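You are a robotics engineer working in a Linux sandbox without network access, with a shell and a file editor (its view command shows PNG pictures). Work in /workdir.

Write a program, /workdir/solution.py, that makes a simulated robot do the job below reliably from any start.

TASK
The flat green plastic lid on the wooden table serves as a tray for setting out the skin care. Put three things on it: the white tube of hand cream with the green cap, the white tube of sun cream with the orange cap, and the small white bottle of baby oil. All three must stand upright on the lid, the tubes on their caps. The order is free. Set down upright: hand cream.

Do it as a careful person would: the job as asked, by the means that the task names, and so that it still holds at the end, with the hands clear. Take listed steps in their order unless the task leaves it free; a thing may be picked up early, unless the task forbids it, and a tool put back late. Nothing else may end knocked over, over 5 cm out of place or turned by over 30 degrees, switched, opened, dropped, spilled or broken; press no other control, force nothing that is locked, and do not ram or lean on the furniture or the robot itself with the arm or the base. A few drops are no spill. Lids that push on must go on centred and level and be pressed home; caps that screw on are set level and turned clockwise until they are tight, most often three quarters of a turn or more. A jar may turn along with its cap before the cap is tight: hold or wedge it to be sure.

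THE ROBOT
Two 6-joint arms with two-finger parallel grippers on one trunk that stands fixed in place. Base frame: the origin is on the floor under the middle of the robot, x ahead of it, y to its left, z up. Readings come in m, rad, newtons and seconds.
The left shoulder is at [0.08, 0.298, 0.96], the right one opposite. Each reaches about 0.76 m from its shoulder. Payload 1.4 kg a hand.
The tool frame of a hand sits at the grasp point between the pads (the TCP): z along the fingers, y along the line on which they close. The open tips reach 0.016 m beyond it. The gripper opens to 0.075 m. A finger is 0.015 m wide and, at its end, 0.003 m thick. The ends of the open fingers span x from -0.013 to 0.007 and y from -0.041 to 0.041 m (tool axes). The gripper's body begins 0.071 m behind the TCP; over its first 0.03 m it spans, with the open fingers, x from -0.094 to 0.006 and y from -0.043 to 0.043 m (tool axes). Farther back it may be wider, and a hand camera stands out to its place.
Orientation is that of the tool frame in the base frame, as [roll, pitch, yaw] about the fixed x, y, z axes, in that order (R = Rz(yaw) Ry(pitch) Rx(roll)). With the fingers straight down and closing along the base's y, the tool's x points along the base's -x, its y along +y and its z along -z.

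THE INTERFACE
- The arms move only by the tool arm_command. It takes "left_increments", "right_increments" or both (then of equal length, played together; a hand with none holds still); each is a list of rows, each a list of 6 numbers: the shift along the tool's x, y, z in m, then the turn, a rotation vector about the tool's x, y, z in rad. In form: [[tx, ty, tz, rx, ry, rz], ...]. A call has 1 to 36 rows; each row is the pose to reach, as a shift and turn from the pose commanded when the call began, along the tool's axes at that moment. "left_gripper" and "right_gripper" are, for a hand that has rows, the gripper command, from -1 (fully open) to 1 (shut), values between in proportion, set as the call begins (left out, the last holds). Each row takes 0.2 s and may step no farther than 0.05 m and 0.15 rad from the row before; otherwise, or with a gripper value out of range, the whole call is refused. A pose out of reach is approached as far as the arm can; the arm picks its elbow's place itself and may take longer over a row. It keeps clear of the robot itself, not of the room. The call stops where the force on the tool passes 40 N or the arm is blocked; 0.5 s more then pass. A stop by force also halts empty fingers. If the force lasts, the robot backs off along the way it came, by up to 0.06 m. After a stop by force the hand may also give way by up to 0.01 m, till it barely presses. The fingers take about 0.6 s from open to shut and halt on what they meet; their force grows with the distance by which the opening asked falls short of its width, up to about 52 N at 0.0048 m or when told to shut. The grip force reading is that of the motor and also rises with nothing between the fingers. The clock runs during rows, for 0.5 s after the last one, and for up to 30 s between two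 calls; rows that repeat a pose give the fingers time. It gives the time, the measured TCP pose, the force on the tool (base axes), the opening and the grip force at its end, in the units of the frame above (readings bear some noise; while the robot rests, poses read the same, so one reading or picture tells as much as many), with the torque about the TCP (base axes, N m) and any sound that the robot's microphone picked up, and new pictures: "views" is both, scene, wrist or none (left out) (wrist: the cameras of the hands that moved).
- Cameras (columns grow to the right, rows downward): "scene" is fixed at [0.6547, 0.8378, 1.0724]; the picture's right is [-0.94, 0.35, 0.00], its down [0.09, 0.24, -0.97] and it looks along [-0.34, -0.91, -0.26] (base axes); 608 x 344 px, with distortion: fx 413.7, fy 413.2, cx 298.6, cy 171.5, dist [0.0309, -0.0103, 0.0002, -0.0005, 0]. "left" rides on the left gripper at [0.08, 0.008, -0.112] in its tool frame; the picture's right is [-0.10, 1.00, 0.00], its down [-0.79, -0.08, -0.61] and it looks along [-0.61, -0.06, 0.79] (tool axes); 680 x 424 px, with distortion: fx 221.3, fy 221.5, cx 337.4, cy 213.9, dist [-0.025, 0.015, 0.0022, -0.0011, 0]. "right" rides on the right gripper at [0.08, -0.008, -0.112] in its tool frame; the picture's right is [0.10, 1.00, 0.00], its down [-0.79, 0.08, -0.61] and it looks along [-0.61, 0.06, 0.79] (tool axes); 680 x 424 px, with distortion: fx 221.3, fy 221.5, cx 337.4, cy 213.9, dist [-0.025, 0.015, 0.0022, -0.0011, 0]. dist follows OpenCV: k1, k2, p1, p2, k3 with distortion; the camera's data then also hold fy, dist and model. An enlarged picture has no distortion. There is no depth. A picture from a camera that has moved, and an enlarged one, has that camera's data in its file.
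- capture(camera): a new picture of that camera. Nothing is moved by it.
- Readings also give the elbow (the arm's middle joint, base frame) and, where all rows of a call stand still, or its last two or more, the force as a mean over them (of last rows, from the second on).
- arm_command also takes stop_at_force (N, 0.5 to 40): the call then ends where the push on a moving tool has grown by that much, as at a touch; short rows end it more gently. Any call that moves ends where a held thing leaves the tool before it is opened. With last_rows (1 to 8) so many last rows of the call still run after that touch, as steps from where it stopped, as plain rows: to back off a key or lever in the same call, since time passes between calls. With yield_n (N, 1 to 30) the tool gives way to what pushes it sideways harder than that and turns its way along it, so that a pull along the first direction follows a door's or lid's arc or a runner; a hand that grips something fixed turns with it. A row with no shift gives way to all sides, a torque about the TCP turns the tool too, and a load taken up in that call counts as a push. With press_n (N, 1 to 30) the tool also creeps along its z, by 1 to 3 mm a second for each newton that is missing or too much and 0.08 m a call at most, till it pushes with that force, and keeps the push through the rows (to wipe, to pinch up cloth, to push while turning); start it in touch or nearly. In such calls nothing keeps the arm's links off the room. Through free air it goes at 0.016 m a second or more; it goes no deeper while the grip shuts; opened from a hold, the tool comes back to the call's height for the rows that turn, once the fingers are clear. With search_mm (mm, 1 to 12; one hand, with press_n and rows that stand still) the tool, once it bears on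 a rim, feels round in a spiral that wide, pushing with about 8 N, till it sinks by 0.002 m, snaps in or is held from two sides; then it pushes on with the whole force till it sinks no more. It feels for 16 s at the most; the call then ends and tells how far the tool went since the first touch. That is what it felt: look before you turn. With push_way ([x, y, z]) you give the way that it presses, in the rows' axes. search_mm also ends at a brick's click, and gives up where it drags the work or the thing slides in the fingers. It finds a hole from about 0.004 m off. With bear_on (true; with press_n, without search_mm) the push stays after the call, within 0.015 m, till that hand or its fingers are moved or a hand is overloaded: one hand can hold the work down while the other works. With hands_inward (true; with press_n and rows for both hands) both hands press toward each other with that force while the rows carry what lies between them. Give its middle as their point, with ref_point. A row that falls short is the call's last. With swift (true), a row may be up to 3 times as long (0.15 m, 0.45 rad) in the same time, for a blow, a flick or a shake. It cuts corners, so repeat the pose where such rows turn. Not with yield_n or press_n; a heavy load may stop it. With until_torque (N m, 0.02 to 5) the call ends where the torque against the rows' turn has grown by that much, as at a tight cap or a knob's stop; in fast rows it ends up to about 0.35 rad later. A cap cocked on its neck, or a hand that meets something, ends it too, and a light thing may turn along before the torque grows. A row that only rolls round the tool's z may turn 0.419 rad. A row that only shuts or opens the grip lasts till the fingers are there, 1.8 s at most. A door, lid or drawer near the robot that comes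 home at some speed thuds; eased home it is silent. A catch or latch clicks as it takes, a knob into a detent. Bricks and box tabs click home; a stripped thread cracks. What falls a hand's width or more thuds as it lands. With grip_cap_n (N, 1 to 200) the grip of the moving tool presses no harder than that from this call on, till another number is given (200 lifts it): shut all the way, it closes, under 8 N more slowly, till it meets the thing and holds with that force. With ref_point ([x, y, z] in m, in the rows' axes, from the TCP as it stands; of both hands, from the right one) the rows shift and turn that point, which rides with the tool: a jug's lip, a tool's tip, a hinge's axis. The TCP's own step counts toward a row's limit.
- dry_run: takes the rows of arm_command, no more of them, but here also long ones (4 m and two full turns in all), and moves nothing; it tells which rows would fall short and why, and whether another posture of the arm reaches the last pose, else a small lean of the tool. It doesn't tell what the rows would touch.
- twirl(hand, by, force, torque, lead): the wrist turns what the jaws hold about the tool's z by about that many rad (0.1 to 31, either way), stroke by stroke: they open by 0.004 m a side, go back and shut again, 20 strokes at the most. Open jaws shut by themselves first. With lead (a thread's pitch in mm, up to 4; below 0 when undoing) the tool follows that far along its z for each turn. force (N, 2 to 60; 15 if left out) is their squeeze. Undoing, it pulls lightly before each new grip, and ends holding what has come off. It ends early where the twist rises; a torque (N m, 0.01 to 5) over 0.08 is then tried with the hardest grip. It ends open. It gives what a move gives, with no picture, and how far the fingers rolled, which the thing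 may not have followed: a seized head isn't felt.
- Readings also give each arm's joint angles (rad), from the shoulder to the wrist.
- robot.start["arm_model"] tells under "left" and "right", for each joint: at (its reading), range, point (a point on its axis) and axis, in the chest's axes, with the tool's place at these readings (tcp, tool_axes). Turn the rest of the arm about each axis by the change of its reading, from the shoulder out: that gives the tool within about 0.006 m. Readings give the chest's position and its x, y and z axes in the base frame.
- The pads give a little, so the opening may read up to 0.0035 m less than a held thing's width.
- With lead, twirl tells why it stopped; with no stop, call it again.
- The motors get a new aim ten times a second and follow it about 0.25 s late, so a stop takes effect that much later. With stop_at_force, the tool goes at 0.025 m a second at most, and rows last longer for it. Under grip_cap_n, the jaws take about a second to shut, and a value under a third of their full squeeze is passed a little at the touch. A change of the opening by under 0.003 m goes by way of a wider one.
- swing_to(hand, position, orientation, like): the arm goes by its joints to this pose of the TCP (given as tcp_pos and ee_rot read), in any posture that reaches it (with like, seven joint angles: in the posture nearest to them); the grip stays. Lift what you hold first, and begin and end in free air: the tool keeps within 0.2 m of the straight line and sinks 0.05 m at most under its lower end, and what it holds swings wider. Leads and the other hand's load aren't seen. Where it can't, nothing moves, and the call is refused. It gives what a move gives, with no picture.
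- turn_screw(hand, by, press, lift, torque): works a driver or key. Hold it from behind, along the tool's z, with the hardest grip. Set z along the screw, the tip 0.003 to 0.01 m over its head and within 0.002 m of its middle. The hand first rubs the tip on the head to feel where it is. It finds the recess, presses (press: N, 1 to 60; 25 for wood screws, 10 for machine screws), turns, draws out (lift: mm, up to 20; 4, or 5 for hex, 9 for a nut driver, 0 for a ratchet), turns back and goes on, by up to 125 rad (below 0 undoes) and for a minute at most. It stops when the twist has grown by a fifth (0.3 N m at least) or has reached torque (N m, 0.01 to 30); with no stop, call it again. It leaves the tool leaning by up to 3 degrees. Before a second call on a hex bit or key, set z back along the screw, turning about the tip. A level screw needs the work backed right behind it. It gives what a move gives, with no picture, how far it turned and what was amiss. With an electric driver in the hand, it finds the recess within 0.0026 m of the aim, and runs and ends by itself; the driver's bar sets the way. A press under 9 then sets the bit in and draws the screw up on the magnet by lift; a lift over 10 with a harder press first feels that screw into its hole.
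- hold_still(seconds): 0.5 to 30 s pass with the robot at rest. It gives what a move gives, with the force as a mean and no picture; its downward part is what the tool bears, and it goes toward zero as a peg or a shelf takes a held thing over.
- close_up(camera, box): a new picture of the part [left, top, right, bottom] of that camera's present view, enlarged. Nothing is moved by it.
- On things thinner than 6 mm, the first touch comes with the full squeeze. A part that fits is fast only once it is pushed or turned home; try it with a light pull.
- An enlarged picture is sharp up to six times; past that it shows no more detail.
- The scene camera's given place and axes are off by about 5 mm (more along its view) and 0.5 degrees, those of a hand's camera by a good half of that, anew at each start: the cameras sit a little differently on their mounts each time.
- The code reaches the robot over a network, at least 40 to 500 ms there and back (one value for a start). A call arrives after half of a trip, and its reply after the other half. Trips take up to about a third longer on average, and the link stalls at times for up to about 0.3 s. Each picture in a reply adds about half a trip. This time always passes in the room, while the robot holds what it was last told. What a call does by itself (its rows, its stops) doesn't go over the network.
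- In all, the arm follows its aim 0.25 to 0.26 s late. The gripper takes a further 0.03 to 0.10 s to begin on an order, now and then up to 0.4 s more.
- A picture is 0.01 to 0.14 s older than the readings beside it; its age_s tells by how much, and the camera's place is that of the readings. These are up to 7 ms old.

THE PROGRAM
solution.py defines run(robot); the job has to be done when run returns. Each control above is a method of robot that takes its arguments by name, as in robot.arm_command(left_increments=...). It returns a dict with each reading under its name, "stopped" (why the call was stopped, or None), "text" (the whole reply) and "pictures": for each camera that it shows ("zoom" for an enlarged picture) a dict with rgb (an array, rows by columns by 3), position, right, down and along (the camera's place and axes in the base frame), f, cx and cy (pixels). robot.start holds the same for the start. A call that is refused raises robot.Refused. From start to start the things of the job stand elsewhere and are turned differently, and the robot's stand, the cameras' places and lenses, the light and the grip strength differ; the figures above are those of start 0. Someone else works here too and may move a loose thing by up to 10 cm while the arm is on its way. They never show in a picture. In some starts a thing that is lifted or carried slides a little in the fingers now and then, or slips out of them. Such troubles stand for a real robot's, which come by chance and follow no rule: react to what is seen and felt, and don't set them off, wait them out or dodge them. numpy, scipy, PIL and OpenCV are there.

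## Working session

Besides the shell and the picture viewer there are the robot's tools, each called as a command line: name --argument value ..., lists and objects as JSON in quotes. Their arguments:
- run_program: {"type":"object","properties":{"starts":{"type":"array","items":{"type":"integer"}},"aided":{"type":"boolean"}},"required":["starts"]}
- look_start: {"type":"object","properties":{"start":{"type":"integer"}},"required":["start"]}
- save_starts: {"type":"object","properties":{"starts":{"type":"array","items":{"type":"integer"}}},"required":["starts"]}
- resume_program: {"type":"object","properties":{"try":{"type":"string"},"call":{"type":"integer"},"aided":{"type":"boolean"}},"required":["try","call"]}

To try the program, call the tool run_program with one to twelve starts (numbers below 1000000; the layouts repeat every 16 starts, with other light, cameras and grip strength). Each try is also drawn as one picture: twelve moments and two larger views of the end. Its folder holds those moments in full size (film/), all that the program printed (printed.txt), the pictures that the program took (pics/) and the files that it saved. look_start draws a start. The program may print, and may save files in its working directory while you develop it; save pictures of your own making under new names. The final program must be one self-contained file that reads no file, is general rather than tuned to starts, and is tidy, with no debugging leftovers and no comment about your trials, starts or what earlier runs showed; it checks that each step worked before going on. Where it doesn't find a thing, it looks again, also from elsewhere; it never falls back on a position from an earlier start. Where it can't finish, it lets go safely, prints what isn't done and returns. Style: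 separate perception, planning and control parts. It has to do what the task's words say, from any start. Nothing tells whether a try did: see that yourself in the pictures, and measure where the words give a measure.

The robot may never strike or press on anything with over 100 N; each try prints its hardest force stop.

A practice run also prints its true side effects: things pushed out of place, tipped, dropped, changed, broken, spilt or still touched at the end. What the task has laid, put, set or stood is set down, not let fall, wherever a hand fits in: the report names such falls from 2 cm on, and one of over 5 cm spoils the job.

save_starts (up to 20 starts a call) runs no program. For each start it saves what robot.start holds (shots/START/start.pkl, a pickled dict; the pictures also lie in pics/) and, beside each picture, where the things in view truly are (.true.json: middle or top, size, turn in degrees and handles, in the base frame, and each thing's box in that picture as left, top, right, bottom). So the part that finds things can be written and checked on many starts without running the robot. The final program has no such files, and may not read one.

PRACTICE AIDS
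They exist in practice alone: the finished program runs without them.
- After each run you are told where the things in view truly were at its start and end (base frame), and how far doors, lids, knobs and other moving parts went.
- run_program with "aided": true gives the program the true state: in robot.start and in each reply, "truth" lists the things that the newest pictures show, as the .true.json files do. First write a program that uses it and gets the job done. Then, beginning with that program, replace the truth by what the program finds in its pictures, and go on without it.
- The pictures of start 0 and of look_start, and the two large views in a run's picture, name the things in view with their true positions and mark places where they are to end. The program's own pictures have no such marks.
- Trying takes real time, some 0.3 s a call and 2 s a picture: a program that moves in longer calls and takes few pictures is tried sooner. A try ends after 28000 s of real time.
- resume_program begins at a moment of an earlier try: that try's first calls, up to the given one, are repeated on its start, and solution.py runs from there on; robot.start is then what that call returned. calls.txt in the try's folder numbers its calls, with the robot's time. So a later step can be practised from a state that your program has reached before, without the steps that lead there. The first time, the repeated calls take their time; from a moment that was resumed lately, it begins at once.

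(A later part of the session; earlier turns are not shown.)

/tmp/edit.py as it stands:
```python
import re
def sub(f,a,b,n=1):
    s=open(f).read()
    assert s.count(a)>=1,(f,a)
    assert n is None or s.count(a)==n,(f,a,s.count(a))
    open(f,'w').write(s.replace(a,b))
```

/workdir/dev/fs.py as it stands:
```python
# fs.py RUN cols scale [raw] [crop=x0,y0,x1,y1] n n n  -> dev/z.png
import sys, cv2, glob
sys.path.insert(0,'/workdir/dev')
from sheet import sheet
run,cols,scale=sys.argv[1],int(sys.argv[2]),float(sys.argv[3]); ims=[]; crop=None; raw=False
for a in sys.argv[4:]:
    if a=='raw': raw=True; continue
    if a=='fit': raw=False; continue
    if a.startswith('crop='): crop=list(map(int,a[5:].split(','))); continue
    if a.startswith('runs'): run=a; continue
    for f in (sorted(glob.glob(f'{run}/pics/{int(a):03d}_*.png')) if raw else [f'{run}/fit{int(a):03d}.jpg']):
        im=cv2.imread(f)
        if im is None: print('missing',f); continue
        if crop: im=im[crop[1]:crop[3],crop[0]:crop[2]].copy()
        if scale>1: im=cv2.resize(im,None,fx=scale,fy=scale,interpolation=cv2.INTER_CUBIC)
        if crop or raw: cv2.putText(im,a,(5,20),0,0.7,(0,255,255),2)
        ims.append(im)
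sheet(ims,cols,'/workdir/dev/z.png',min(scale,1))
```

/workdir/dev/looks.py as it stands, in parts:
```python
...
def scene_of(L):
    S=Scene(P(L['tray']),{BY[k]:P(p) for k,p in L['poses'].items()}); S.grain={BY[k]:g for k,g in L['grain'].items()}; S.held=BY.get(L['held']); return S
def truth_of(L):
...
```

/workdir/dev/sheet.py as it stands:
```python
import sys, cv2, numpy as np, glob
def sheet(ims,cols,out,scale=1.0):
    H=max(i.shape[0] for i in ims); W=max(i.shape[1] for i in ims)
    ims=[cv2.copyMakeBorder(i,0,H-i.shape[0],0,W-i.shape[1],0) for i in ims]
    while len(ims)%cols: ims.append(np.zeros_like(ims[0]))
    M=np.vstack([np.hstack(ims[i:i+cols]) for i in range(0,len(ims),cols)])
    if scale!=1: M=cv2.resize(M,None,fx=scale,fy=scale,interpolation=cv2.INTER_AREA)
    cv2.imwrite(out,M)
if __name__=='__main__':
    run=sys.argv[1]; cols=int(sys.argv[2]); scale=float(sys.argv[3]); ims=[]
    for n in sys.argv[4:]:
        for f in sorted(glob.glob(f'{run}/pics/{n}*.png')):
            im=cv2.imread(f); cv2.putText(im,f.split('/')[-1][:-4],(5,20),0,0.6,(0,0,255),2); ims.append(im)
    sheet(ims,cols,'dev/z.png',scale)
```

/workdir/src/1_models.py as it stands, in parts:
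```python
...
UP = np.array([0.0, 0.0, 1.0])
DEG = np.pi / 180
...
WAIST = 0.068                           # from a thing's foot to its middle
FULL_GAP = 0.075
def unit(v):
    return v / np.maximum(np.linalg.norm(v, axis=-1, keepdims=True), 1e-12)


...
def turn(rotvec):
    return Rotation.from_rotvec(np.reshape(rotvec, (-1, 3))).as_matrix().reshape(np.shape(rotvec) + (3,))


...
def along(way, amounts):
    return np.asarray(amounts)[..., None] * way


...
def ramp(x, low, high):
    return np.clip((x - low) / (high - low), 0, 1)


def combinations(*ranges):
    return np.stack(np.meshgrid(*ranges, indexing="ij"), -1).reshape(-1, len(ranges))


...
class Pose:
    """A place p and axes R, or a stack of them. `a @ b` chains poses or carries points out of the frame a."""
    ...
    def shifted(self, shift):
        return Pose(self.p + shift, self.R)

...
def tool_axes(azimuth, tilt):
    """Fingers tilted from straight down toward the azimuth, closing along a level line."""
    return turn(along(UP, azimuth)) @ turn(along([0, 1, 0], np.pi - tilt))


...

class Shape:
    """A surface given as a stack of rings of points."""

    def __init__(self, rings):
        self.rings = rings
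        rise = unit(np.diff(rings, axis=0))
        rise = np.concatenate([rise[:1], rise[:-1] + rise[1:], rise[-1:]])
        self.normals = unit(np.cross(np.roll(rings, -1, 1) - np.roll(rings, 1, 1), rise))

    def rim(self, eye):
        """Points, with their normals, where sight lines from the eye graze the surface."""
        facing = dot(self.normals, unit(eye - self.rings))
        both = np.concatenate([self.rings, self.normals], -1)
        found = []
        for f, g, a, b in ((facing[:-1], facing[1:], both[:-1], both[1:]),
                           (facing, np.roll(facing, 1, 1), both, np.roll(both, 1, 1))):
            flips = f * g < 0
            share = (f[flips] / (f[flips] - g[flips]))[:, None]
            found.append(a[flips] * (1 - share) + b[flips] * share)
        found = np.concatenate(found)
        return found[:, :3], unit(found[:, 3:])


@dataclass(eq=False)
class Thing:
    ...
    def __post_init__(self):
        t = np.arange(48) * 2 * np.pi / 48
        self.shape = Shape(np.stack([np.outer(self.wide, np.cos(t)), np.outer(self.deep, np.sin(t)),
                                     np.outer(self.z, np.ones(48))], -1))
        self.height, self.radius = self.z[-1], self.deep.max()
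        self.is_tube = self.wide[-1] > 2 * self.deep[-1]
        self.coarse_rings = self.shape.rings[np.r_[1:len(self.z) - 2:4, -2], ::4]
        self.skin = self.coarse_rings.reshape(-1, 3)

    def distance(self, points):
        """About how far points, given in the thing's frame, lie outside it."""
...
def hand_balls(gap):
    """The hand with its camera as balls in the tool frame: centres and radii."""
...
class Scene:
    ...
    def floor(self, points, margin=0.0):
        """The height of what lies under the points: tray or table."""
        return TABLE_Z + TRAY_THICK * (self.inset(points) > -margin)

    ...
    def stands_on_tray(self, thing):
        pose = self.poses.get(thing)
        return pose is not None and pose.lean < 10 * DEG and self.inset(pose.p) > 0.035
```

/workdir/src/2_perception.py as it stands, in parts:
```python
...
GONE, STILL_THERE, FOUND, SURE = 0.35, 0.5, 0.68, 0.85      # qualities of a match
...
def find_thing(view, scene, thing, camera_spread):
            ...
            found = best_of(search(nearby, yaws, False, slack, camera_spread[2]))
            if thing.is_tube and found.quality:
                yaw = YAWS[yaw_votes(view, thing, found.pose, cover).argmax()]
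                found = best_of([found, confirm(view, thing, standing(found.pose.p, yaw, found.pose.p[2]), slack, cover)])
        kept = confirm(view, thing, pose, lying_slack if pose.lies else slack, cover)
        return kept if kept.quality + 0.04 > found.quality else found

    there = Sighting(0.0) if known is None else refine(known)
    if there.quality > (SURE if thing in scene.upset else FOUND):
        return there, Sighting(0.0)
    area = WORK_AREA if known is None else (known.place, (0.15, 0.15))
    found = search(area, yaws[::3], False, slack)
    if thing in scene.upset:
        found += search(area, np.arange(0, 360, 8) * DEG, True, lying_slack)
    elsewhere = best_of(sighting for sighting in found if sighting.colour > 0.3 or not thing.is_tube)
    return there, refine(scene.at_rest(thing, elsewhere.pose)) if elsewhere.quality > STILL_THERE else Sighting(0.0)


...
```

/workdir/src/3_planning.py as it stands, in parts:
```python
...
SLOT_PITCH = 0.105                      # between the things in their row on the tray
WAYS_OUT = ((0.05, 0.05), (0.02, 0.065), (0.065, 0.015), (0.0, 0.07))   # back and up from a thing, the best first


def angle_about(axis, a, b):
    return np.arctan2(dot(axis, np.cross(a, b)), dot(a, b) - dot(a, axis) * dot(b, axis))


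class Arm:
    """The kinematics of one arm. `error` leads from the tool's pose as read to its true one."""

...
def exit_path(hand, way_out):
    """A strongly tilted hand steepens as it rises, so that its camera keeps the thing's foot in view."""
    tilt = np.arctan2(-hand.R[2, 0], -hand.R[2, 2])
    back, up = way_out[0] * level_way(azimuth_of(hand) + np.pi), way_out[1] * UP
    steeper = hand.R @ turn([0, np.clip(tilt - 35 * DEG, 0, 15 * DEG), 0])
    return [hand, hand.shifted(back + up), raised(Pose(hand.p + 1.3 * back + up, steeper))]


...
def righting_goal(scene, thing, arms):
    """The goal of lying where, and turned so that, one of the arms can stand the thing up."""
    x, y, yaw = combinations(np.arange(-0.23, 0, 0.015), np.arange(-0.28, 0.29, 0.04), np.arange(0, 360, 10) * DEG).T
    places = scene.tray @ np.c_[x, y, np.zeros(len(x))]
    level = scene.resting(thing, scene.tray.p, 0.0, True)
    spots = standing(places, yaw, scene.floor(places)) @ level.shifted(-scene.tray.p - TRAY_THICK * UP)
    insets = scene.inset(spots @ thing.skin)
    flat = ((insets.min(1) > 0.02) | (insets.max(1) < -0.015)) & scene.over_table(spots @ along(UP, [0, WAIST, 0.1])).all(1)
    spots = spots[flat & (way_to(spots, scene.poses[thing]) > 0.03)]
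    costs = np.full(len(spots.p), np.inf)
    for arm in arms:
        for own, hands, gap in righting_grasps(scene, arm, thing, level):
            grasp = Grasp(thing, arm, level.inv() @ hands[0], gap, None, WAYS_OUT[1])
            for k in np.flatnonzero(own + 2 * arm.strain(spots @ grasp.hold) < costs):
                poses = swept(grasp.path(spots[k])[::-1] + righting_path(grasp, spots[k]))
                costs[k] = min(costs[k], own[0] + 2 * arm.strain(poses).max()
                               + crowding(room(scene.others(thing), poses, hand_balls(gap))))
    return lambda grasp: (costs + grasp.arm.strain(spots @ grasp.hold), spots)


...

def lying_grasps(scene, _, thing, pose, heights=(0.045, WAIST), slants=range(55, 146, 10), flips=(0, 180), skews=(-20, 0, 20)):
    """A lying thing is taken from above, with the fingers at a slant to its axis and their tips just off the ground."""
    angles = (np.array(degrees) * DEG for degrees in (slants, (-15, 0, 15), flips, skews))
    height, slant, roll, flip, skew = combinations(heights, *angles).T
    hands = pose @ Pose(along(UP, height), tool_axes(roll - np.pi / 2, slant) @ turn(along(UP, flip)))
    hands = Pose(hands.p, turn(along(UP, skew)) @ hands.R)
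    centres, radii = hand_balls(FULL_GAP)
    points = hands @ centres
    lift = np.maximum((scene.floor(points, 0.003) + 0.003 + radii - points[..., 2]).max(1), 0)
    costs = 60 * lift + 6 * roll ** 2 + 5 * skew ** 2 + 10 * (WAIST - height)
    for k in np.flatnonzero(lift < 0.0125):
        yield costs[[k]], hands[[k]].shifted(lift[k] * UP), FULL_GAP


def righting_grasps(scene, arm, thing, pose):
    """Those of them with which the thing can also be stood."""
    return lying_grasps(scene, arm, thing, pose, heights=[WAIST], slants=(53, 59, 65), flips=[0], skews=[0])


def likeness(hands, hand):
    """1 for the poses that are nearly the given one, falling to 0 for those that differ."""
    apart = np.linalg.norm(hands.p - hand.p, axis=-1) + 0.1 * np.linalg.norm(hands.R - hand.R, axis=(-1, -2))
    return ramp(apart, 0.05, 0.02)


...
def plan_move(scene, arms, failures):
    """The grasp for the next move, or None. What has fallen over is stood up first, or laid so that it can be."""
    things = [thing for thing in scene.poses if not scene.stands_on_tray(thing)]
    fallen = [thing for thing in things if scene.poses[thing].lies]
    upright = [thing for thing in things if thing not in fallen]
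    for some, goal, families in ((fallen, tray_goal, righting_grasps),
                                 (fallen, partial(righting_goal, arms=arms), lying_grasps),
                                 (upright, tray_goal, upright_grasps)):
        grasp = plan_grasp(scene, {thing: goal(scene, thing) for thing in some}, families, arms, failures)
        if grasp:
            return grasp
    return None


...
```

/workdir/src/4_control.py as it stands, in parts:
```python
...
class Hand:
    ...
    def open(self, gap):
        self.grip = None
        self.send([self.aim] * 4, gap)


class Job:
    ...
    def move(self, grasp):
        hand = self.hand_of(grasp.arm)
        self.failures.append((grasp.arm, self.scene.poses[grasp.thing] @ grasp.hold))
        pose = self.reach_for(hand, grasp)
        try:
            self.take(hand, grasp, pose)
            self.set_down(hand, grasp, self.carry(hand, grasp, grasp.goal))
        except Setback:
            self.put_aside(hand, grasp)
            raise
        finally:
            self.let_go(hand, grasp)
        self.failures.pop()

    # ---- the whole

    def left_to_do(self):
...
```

```bash
cd /workdir && sed -n '/TIP/,$p' runs/014_start0/log.txt | cut -c1-210 | head -70; echo; grep -A1 TIP runs/014_start1/log.txt | cut -c1-200; sed -n '/TIP/,$p' runs/014_start3/log.txt | cut -c1-210 | head -60
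```

```text
 87  138.3 TIP sun cream heading -119.4673371295632 from -0.10149999999999999 0
 90  143.0   go l [468 193 855] az-6 t45 miss[1.8 -2.5 5.5 -0.4 -1.2 -0.1] bias[1 0 0] gap21.9
 92  148.7   go l [468 193 955] az-6 t45 miss[1.4 0.6 -0.4 0.4 0.3 -0.1] bias[0 -0 0] gap75.1
 92  148.7 TOPPLED {'name': 'sun cream tube', 'centre': [0.419, 0.148, 0.765], 'size': [0.062, 0.04, 0.14], 'yaw': -38.0, 'tilt': 99, 'foot_top_z': [0.733, 0.796]}
 93  148.7 look scene tray=1 d[-0 -0 0 0 -0 0] | hand 1.02/0.7 e[-0 2]1 | sun  0.00/0.0/0.66 ? - | baby 1.16/1.0 e[0 1]
 93  148.7 == survey
 94  167.8   go l [290 195 1090] az5 t25 miss[0.9 0.5 2.1 -0.4 -0.5 -0.0] bias[-0 -0 -1] gap75.1
 95  167.8 look left tray=1 d[5 4 -2 2 -1 -0] | hand 0.94/1.0 e[3 2]1 | sun  0.00/0.0/1.19 e[-1 2]0 LIES101/99 | baby 0.91/0.8 e[0 1]
 96  187.3   go l [300 405 1040] az0 t20 miss[0.9 0.8 -1.6 0.1 -0.1 0.0] bias[-1 -1 0] gap75.1
 97  189.6   go r [290 -195 1090] az35 t25 miss[-2.0 0.3 -1.7 0.1 0.3 -0.0] bias[0 0 1] gap74.8
 98  189.6 look right tray=1 d[-3 3 -5 -0 -0 -0] | hand 0.99/1.0 e[3 2]1 | sun  1.13/1.0 e[-1 0]-0 LIES101/99
 98  189.6 == reach_for sun cream left out(0.05, 0.05) gap0.075
 99  193.1   go r [300 -405 1040] az0 t20 miss[-0.6 -1.2 -0.2 -0.3 -0.0 -0.1] bias[0 1 1] gap74.8
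101  199.4   go l [454 205 953] az-128 t-36 miss[-2.0 -0.1 -3.8 0.1 0.7 -0.2] bias[0 -1 2] gap75.1
102  199.4 look left tray=1 d[-6 14 -5 -0 5 2] | hand 0.82/1.0 e[1 0]1 | sun  0.99/0.8 e[2 -0]-0 LIES101/99 | baby 0.00/0.4 ? e[0 1]
103  203.0   go l [447 193 823] az-129 t-36 miss[-1.3 -0.6 0.6 -0.1 -0.0 0.2] bias[1 -0 2] gap75.1
104  203.0 look left tray=1 d[1 2 1 0 0 -0] | hand 0.93/0.5 e[1 0]1 | sun  1.03/0.6 e[2 -2]0 LIES101/99
105  206.8   go l [416 152 773] az-128 t-36 miss[2.1 -3.0 0.8 -0.8 -0.3 -0.3] bias[0 1 1] gap75.1
106  207.9   go l [416 152 773] az-128 t-36 miss[1.2 -1.3 1.5 -0.1 0.1 0.2] bias[-1 2 0] gap75.1
107  207.9 look left tray=1 d[1 1 2 1 -0 0] | hand 0.00/0.4 ? e[1 0]1 | sun  0.99/0.7 e[1 -3]-0 LIES101/99
108  210.6   go l [415 151 773] az-128 t-36 miss[-0.5 2.0 -0.1 0.5 -0.2 0.4] bias[-0 1 0] gap75.1
109  210.6 look left tray=1 d[-0 -0 1 0 -0 0] | hand 0.00/0.4 ? e[1 0]1 | sun  1.04/0.7 e[0 -3]-0 LIES101/99
109  210.6 == take
110  214.6   shut -> 0.0523
112  217.3   go l [414 154 812] az-128 t-37 miss[-1.8 -0.1 -3.5 -0.1 0.7 0.1] bias[0 1 2] gap52.3
112  217.3 == carry
113  217.3 look left tray=1 d[-1 -1 -1 -0 0 -0] | hand 0.00/0.4/0.97 ? e[1 0]1 || held q0.90 z-24 lean100.6 hold[-1 9 65] t64 TRUE z-25 tilt98
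115  222.0   go l [405 157 855] az-128 t-37 miss[0.9 -1.6 -0.5 -0.4 -0.1 -0.0] bias[0 2 2] gap52.3
125  236.0   go l [405 157 855] az-49 t64 miss[-4.9 3.1 -5.2 1.2 1.3 -0.1] bias[2 0 5] gap52.3
131  244.7   go l [586 231 855] az-7 t64 miss[-1.0 2.1 -0.9 -0.1 0.4 -0.2] bias[3 -1 5] gap52.3
132  244.7 look left tray=1 d[-11 12 6 -0 3 3] | hand 0.91/1.0 e[-1 2]1 | baby 0.71/0.8 e[-0 3] || held q0.97 z33 lean4.3 hold[-1 12 65] t65 TRUE z34 tilt1
133  247.4   go l [582 231 855] az-7 t65 miss[-2.7 1.0 -3.6 0.4 0.7 0.2] bias[4 -1 7] gap52.3
134  247.4 look left tray=1 d[-1 1 -1 0 -0 0] | hand 0.81/0.8 e[-3 3]1 | baby 0.76/1.0 e[-1 3] || held q0.98 z32 lean1.4 hold[-1 14 66] t65 TRUE z33 tilt2
134  247.4 == set_down
135  249.9   go l [580 232 839] az-7 t65 miss[-0.9 -1.4 -1.7 -0.2 0.4 -0.5] bias[4 -1 8] gap52.3
136  249.9 look left tray=1 d[-1 -0 1 0 0 0] | hand 0.79/0.7 e[-3 3]1 | baby 0.70/0.9 e[-1 3] || held q0.98 z18 lean0.5 hold[-1 15 66] t65 TRUE z20 tilt3
137  252.5   go l [578 230 825] az-8 t65 miss[3.3 -1.1 6.4 -0.5 -1.2 -0.2] bias[4 -1 8] gap52.3
137  252.5 == let_go
139  256.8   go l [531 236 881] az-8 t66 miss[2.6 -2.3 4.3 -0.2 -1.3 -0.3] bias[3 0 6] gap75.0
140  256.8 look left tray=1 d[-1 2 -0 -0 -0 0] | hand 0.95/1.0 e[-2 3]1 | sun  0.99/1.0 e[-2 3]2 | baby 0.65/0.9/0.65 e[-4 4]
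141  260.2   go l [517 238 951] az-8 t51 miss[2.5 -1.9 5.3 -0.6 -1.0 0.0] bias[2 1 3] gap75.0
141  260.2 == survey
142  262.9   go l [290 195 1090] az5 t25 miss[2.1 1.7 4.0 0.0 -1.0 -0.0] bias[1 1 1] gap75.0
143  262.9 look left tray=1 d[10 5 -4 2 -1 -0] | hand 0.91/1.0 e[-2 3]1 | sun  1.12/1.0 e[-2 3]2 | baby 0.93/0.9 e[-4 4]
144  266.2   go l [300 405 1040] az0 t20 miss[3.2 2.2 1.0 0.4 -0.2 0.2] bias[-0 -1 0] gap75.0
145  268.4   go r [290 -195 1090] az35 t25 miss[-0.2 -0.4 -1.2 0.4 0.3 0.1] bias[0 1 1] gap74.8
146  268.4 look right tray=1 d[-2 1 -2 -0 -0 -0] | hand 0.98/1.0 e[-2 3]1 | sun  1.09/1.0 e[-2 3]2
147  272.0   go r [300 -405 1040] az0 t20 miss[0.5 -1.1 1.2 -0.3 -0.2 0.1] bias[0 2 1] gap74.8
147  272.0 END cpu 74.872938323 [[-4.7, -4.5, -4.5, -3.5, -3.7, -4.5, -1.7, -4.5], [-0.2, -0.8, -0.8, -1.0]]

 25   49.0 TIP baby oil heading -93.4669287321318 from -0.1215 2
 28   55.4   go l [526 168 849] az-12 t35 miss[2.4 -0.7 -0.6 -0.2 0.1 -0.4] bias[6 -1 8] gap47.4
 29   57.3    TRUTH moved sun cream tube [0.427, 0.083, 0.822] -> [0.421, 0.082, 0.822] 55.0 0
 30   61.0   go l [526 168 949] az-12 t35 miss[5.6 -0.7 5.3 0.0 -1.8 0.2] bias[3 -0 5] gap74.9
 30   61.0 TOPPLED {'name': 'baby oil bottle', 'centre': [0.421, 0.141, 0.776], 'size': [0.048, 0.048, 0.133], 'yaw': 34.0, 'tilt': 90, 'foot_top_z': [0.742, 0.81]}
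 31   61.0 look scene tray=1 d[0 -0 -0 0 -0 -0] | hand 0.72/0.8 e[1 2]0 | sun  0.79/1.0 e[1 1]-5 | baby 0.00/0.0/0.99 e[1 1] LIES90/90
 31   61.0 == survey
 32   76.8   go l [532 167 968] az-11 t37 miss[2.5 -1.3 3.2 -0.4 -1.0 0.0] bias[2 0 4] gap74.9
 33   79.6   go l [290 195 1090] az-11 t25 miss[1.7 1.4 5.6 -0.1 -1.2 0.1] bias[1 -0 1] gap74.9
 34   79.6 look left tray=1 d[-1 -1 -4 -1 -0 -0] | hand 1.24/1.0 e[2 2]0 | sun  1.07/0.8 e[2 1]-5 | baby 0.88/1.0 e[2 1] LIES90/90
 35   83.8   go l [300 405 1040] az0 t20 miss[1.3 -0.0 -0.4 0.3 0.5 -0.1] bias[0 -0 1] gap74.9
 36   86.3   go r [290 -195 1090] az33 t25 miss[0.1 1.2 0.6 -0.2 0.1 -0.1] bias[-0 -1 0] gap74.8
 37   86.3 look right tray=1 d[0 -2 -2 -0 -0 0] | hand 1.04/1.0 e[0 0]0 | sun  1.01/0.9 e[1 2]-5 | baby 0.72/0.7/0.80 e[2 1] LIES90/90
 37   86.3 == reach_for baby oil left out(0.05, 0.05) gap0.075
 38  119.5   go r [300 -405 1040] az0 t20 miss[0.1 -2.9 -1.0 -0.5 0.2 -0.3] bias[-1 1 1] gap74.8
 40  122.6   go l [360 196 950] az-37 t35 miss[-0.8 -1.1 -1.7 -0.1 0.4 0.2] bias[1 0 2] gap74.9
 41  122.6 look left tray=1 d[2 1 4 2 -1 1] | hand 1.22/1.0 e[2 0]0 | sun  1.08/0.7 e[2 2]0 | baby 0.86/1.0 e[2 0] LIES90/90
 42  127.1   go l [372 187 826] az-37 t45 miss[-1.8 -0.1 -0.3 0.4 0.2 0.1] bias[1 0 2] gap74.9
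 43  127.1 look left tray=1 d[2 -1 3 0 0 -1] | hand 1.01/0.6 e[2 0]0 | sun  1.09/0.5 e[4 1]0 | baby 0.73/1.0/0.73 e[3 0] LIES90/90
 44  138.2   go l [413 157 776] az-37 t45 miss[1.2 -0.0 1.8 0.0 -0.1 -0.2] bias[1 0 1] gap74.9
 45  138.2 look left tray=1 d[2 1 0 -0 0 0] | hand 0.95/0.5 ? e[2 0]0 | baby 0.65/1.0 e[5 1] LIES90/90
 45  138.2 == take
 46  150.1   shut -> 0.046
 48  153.3   go l [421 157 817] az-37 t46 miss[-6.2 1.9 -6.0 0.8 1.8 0.0] bias[4 -1 4] gap46.0
 49  154.6   go l [421 157 817] az-37 t46 miss[-1.3 0.0 -1.6 0.0 0.4 0.0] bias[5 -1 5] gap46.0
 49  154.6 == carry
 50  154.6    held quality 0.48465266994311007
 50  154.6 SETBACK the baby oil isn't seen in the hand
 50  154.6 == put_aside
 52  160.1   go l [419 157 772] az-36 t45 miss[6.5 -2.9 7.6 -0.7 -1.7 -0.2] bias[5 -1 5] gap46.0
 52  160.1 == let_go
 54  165.1   go l [385 184 830] az-36 t47 miss[1.6 -0.8 3.6 -0.2 -1.0 0.0] bias[4 -0 3] gap75.0
 55  165.1 look left tray=1 d[-1 -1 1 0 0 -0] | hand 1.03/0.7 e[4 -2]5 | sun  1.08/0.7 e[4 0]-10 | baby 0.79/1.0/0.78 e[5 0] LIES90/91 || held q0.48 z-9 lean90.2 hold[-1 4 53] t136 TRUE z-45 tilt91
 56  178.8   go l [373 193 951] az-36 t35 miss[3.8 -0.3 4.2 -0.3 -1.1 0.1] bias[2 -0 1] gap75.0
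 56  178.8 == reach_for baby oil left out(0.05, 0.05) gap0.075
 58  211.1   go l [366 198 960] az-38 t40 miss[3.0 -0.3 0.8 -0.2 -0.4 -0.2] bias[0 -0 1] gap75.0
 59  211.1 look left tray=1 d[-3 -0 -5 1 -0 -0] | hand 1.25/1.0 e[3 -1]5 | sun  1.15/1.0 e[2 1]-5 | baby 0.83/0.9/0.83 e[2 0] LIES90/91
 60  221.3   go l [376 188 830] az-37 t55 miss[-2.1 -0.4 -1.0 -0.0 0.5 0.0] bias[1 0 1] gap75.0
 61  221.3 look left tray=1 d[1 0 5 0 0 -1] | hand 1.22/1.0 e[4 -1]5 | sun  1.10/0.7 e[4 -1]-5 | baby 0.70/1.0/0.70 e[4 -0] LIES90/91
 62  235.0   go l [417 157 780] az-37 t55 miss[1.6 -0.3 0.8 -0.2 -0.2 -0.1] bias[1 0 1] gap75.0
 63  235.0 look left tray=1 d[1 0 0 -0 0 0] | hand 1.20/1.0 e[3 -2]0 | sun  0.00/0.4 ? e[4 -1]-5 | baby 0.50/1.0/0.54 ? e[4 -0] LIES90/91
 63  235.0 SETBACK the baby oil isn't seen where it should be
 64  249.1   go l [377 188 830] az-37 t55 miss[-1.5 0.2 -0.2 0.0 -0.4 0.0] bias[1 0 1] gap75.0
 65  251.7   go l [365 197 960] az-37 t40 miss[1.5 0.1 0.8 -0.3 -0.4 0.1] bias[1 0 1] gap75.0
 65  251.7 == survey
 66  254.2   go l [290 195 1090] az-11 t25 miss[1.0 0.1 -1.7 0.4 0.5 -0.3] bias[0 0 1] gap75.0
 67  254.2 look left tray=1 d[-6 -0 -6 -2 -0 1] | hand 1.22/1.0 e[4 1]0 | sun  1.10/1.0 e[3 1]0 | baby 0.00/0.0/0.97 e[2 -0] LIES90/91
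 68  272.4   go l [300 405 1040] az0 t20 miss[1.1 0.8 0.2 -0.4 -0.0 -0.1] bias[-1 -0 1] gap75.0
 69  274.9   go r [290 -195 1090] az33 t25 miss[-0.3 0.9 0.1 0.2 0.2 0.1] bias[-0 0 1] gap74.8
 70  274.9 look right tray=1 d[1 -0 -0 -0 -0 0] | hand 1.05/1.0 e[1 0]0 | sun  0.99/0.9 e[2 1]0 | baby 0.73/0.7/0.75 e[2 -0] LIES90/91
 70  274.9 == reach_for baby oil left out(0.05, 0.05) gap0.075
 71  308.0   go r [300 -405 1040] az0 t20 miss[0.4 -1.0 1.0 -0.3 -0.1 -0.2] bias[-1 1 0] gap74.8
 73  311.2   go l [354 178 950] az-18 t40 miss[-1.6 -0.6 -1.2 0.1 0.1 0.2] bias[0 -0 2] gap75.0
 74  311.2 look left tray=1 d[0 -0 3 1 -0 0] | hand 1.24/1.0 e[2 2]0 | sun  1.11/1.0 e[1 2]0 | baby 0.84/1.0/0.84 e[2 0] LIES90/91
 75  321.6   go l [368 173 830] az-18 t55 miss[-2.2 1.8 -1.1 0.4 0.1 0.2] bias[1 -1 2] gap75.0
 76  321.6 look left tray=1 d[1 1 5 0 0 -0] | hand 1.14/1.0 e[2 0]0 | sun  1.03/0.8 e[3 1]0 | baby 0.66/1.0/0.66 e[3 1] LIES90/91
 77  334.9   go l [416 159 780] az-18 t55 miss[1.8 -1.8 1.7 0.1 -0.1 -0.1] bias[1 -0 2] gap75.0
 78  336.4   go l [416 159 780] az-18 t55 miss[-1.9 1.1 -0.9 -0.0 -0.2 -0.1] bias[1 -1 2] gap75.0
 79  336.4 look left tray=1 d[0 -0 1 0 -0 -0] | hand 1.18/1.0 e[3 -0]0 | sun  0.00/0.3 ? e[3 1]0 | baby 0.53/1.0 e[3 2] LIES90/91
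 79  336.4 == take
```

```bash
cd /workdir && python3 dev/fs.py runs/014_start3 3 0.9 43 45 63 raw 50 fit runs/014_start0 107 113 132 136 140
```

```text
(no output)
```

View /workdir/dev/z.png

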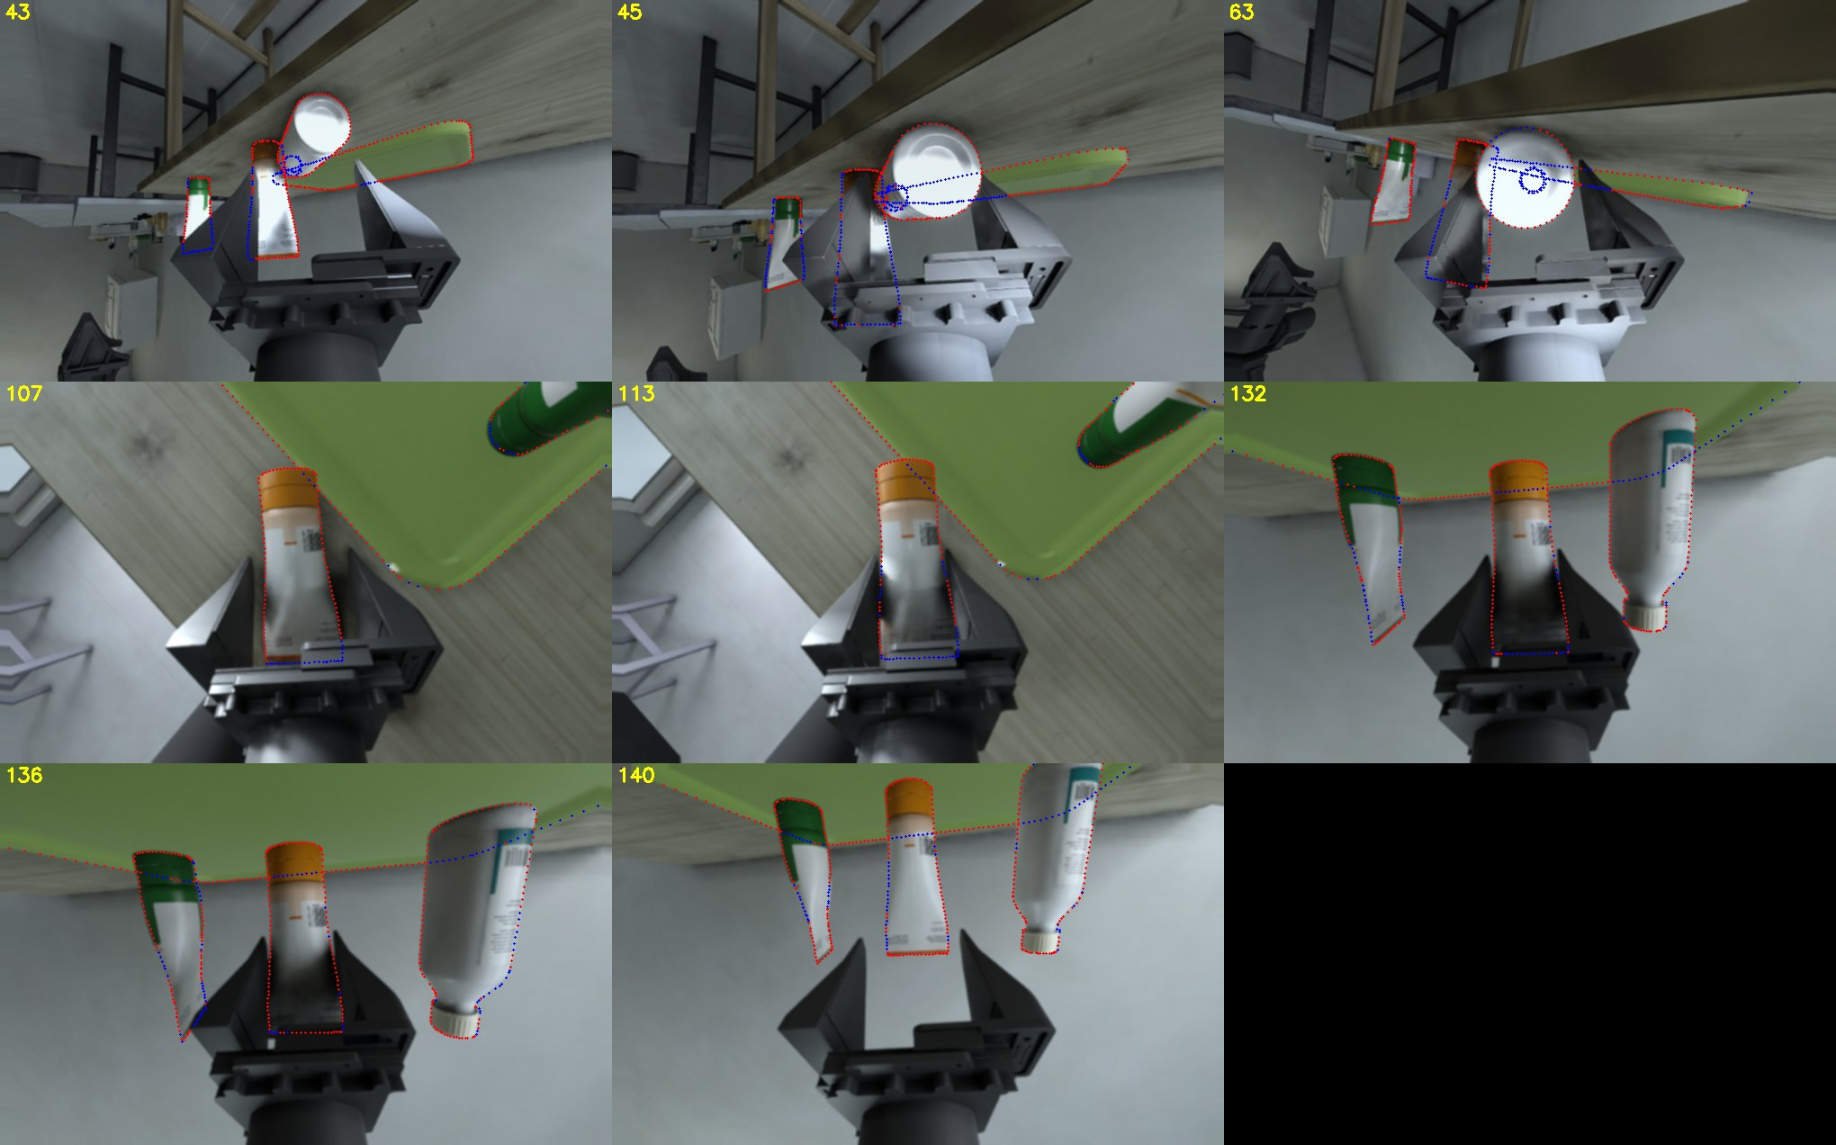

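```bash
cd /workdir && export OMP_NUM_THREADS=1 OPENBLAS_NUM_THREADS=1; cat > /tmp/e5.py <<'E'
exec(open('/tmp/edit.py').read())
f='src/1_models.py'
sub(f,'''    """A surface given as a stack of rings of points."""

    def __init__(self, rings):
        self.rings = rings
''','''    """A surface given as a stack of rings of points. One that may hide parts of itself has a signed distance."""

    def __init__(self, rings, distance=None):
        self.rings, self.distance = rings, distance
''')
sub(f,'''        found = np.concatenate(found)
''','''        found = np.concatenate(found)
        if self.distance:
            sight_lines = found[:, :3] + np.multiply.outer([0.01, 0.03, 0.06], unit(eye - found[:, :3]))
            found = found[self.distance(sight_lines).min(0) > -0.002]
''')
sub(f,"""np.outer(self.z, np.ones(48))], -1))""","""np.outer(self.z, np.ones(48))], -1), self.distance)""")
f='src/2_perception.py'
sub(f,"""    if there.quality > (SURE if thing in scene.upset else FOUND):
""","""    if there.quality > FOUND and (there.quality > SURE or known.lies or thing not in scene.upset):
""")
f='src/3_planning.py'
a=open(f).read(); i=a.index("def lying_grasps"); j=a.index("def likeness")
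a=a[:i]+'''def lying_grasps(scene, _, thing, pose, styles=ANY_WAY):
    """A lying thing is taken from above, with the fingertips just off what it lies on."""
    height, slant, roll, flip, skew = (combinations(*styles) * [1, DEG, DEG, DEG, DEG]).T
    hands = pose @ Pose(along(UP, height), tool_axes(roll - np.pi / 2, slant) @ turn(along(UP, flip)))
    hands = Pose(hands.p, turn(along(UP, skew)) @ hands.R)
    centres, radii = hand_balls(FULL_GAP)
    points = hands @ centres
    lift = np.maximum((scene.floor(points, 0.003) + 0.003 + radii - points[..., 2]).max(1), 0)
    costs = 60 * lift + 6 * roll ** 2 + 5 * skew ** 2 + 10 * (WAIST - height) + 2 * ramp(tilt_of(hands), 20 * DEG, 55 * DEG)
    for k in np.flatnonzero(lift < 0.0125):
        yield costs[[k]], hands[[k]].shifted(lift[k] * UP), FULL_GAP


'''+a[j:]
open(f,'w').write(a)
sub(f,"""the best first


""","""the best first

# Grasps of a lying thing: heights along its axis, the fingers' slants to that, and their rolls, flips and skews.
ANY_WAY = ((0.045, WAIST), range(55, 146, 10), (-15, 0, 15), (0, 180), (-20, 0, 20))
FOR_RIGHTING = ([WAIST], (53, 59, 65), (-15, 0, 15), [0], [0])
BEST_FOR_RIGHTING = ([WAIST], [65], [0], [0], [0])


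""")
sub(f,"in righting_grasps(scene, arm, thing, level):","in lying_grasps(scene, arm, thing, level, BEST_FOR_RIGHTING):")
sub(f,"((fallen, tray_goal, righting_grasps),","((fallen, tray_goal, partial(lying_grasps, styles=FOR_RIGHTING)),")
sub(f,"""    tilt = np.arctan2(-hand.R[2, 0], -hand.R[2, 2])
""","")
sub(f,"np.clip(tilt - 35 * DEG, 0, 15 * DEG)","np.clip(tilt_of(hand) - 35 * DEG, 0, 15 * DEG)")
sub('src/1_models.py','''class Shape:''','''def tilt_of(hand):
    return np.arctan2(-hand.R[..., 2, 0], -hand.R[..., 2, 2])


class Shape:''')
sub('src/4_control.py',"""        self.failures.pop()
""","""        self.failures.pop()
        if self.scene.stands_on_tray(grasp.thing):
            self.scene.upset.discard(grasp.thing)
""")
E
python3 /tmp/e5.py; sed -i 's/; S.held=BY.get/; S.upset={BY[k] for k in L.get("upset",[])}; S.held=BY.get/' dev/looks.py; timeout 250 python3 dev/t4.py 0 32 q; timeout 300 python3 dev/bench.py 'runs/010*' p; dev/build.sh topple
```

```text
  2 hand at[0.75, 0.1] x'0.05 dir  18 l101 NONE 4s
 17 hand at[0.68, -0.02] x'0.03 dir -32 l101 NONE 6s
 31 hand at[0.64, -0.07] x'-0.01 dir -66 l110 | other NONE 6s
ok 29 32 direct 5
looks 243 time 1.02 2.340824842453003
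cream 0 0.24 n 40 got 40 err50/90/max [1.2 4.9 9.2] yaw [ 2.7 20.3 26.7] q10/50 [69.  84.2 94.2]
cream 0.24 0.36 n 117 got 116 err50/90/max [ 1.2  5.  22.7] yaw [ 2.3  9.9 87.4] q10/50 [73.6 85.1 99.9]
cream 0.36 2 n 128 got 128 err50/90/max [ 2.3  6.7 19.3] yaw [ 3.3 10.3 87.7] q10/50 [ 76.9  91.9 103.3]
oil 0 0.24 n 24 got 24 err50/90/max [ 0.4  2.5 14. ] yaw [0. 0. 0.] q10/50 [56.8 71.  78.5]
oil 0.24 0.36 n 44 got 44 err50/90/max [1.  2.6 4.5] yaw [0. 0. 0.] q10/50 [72.4 77.6 87.2]
oil 0.36 2 n 75 got 74 err50/90/max [ 2.3  6.7 13.4] yaw [0. 0. 0.] q10/50 [60.2 70.4 79. ]
  010_start10 3 hand cream r0.70 seen1.00 got11 err15 yaw0 q [103.   0.   0.]
  010_start10 38 sun cream r0.19 seen0.99 got11 err2 yaw-27 q [97.  0.  0.]
  010_start10 46 hand cream r0.40 seen1.00 got11 err13 yaw0 q [100.   0.   0.]
  010_start10 52 sun cream r0.19 seen0.92 got11 err1 yaw13 q [98.  0.  0.]
  010_start10 72 hand cream r0.19 seen0.99 got11 err5 yaw20 q [88.  0.  0.]
  010_start10 77 hand cream r0.32 seen1.00 got11 err23 yaw0 q [88.  0.  0.]
  010_start10 77 sun cream r0.55 seen1.00 got11 err19 yaw-10 q [100.   0.   0.]
  010_start10 80 hand cream r0.33 seen1.00 got11 err13 yaw0 q [104.   0.   0.]
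  010_start10 84 hand cream r0.19 seen0.97 got11 err9 yaw0 q [99.  0.  0.]
  010_start11 3 hand cream r0.75 seen1.00 got11 err18 yaw1 q [101.   0.   0.]
  010_start11 37 baby oil r0.44 seen1.00 got11 err13 yaw0 q [74.  0.  0.]
  010_start11 46 hand cream r0.39 seen1.00 got11 err1 yaw31 q [96.  0.  0.]
  010_start11 65 hand cream r0.19 seen0.95 got11 err0 yaw-24 q [82.  0.  0.]
  010_start12 38 sun cream r0.19 seen0.97 got11 err1 yaw-22 q [93.  0.  0.]
  010_start12 72 hand cream r0.19 seen1.00 got11 err5 yaw-3 q [94.  0.  0.]
  010_start13 12 sun cream r0.32 seen0.53 got11 err2 yaw44 q [94.  0.  0.]
  010_start13 16 hand cream r0.36 seen0.96 got11 err0 yaw-67 q [116.   0.   0.]
  010_start13 48 baby oil r0.24 seen1.00 got11 err14 yaw-0 q [87.  0.  0.]
  010_start14 40 hand cream r0.19 seen1.00 got11 err4 yaw21 q [96.  0.  0.]
  010_start15 38 sun cream r0.31 seen0.84 got11 err3 yaw-87 q [95.  0.  0.]
  010_start15 40 hand cream r0.18 seen0.96 got11 err5 yaw13 q [92.  0.  0.]
  010_start8 12 hand cream r0.55 seen0.80 got11 err6 yaw48 q [88.  0.  0.]
  010_start8 19 hand cream r0.56 seen1.00 got11 err2 yaw43 q [95.  0.  0.]
  010_start8 27 hand cream r0.46 seen1.00 got11 err4 yaw63 q [109.   0.   0.]
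  010_start8 69 sun cream r0.47 seen1.00 got11 err7 yaw-88 q [99.  0.  0.]
bad 29
1607 solution.py
```

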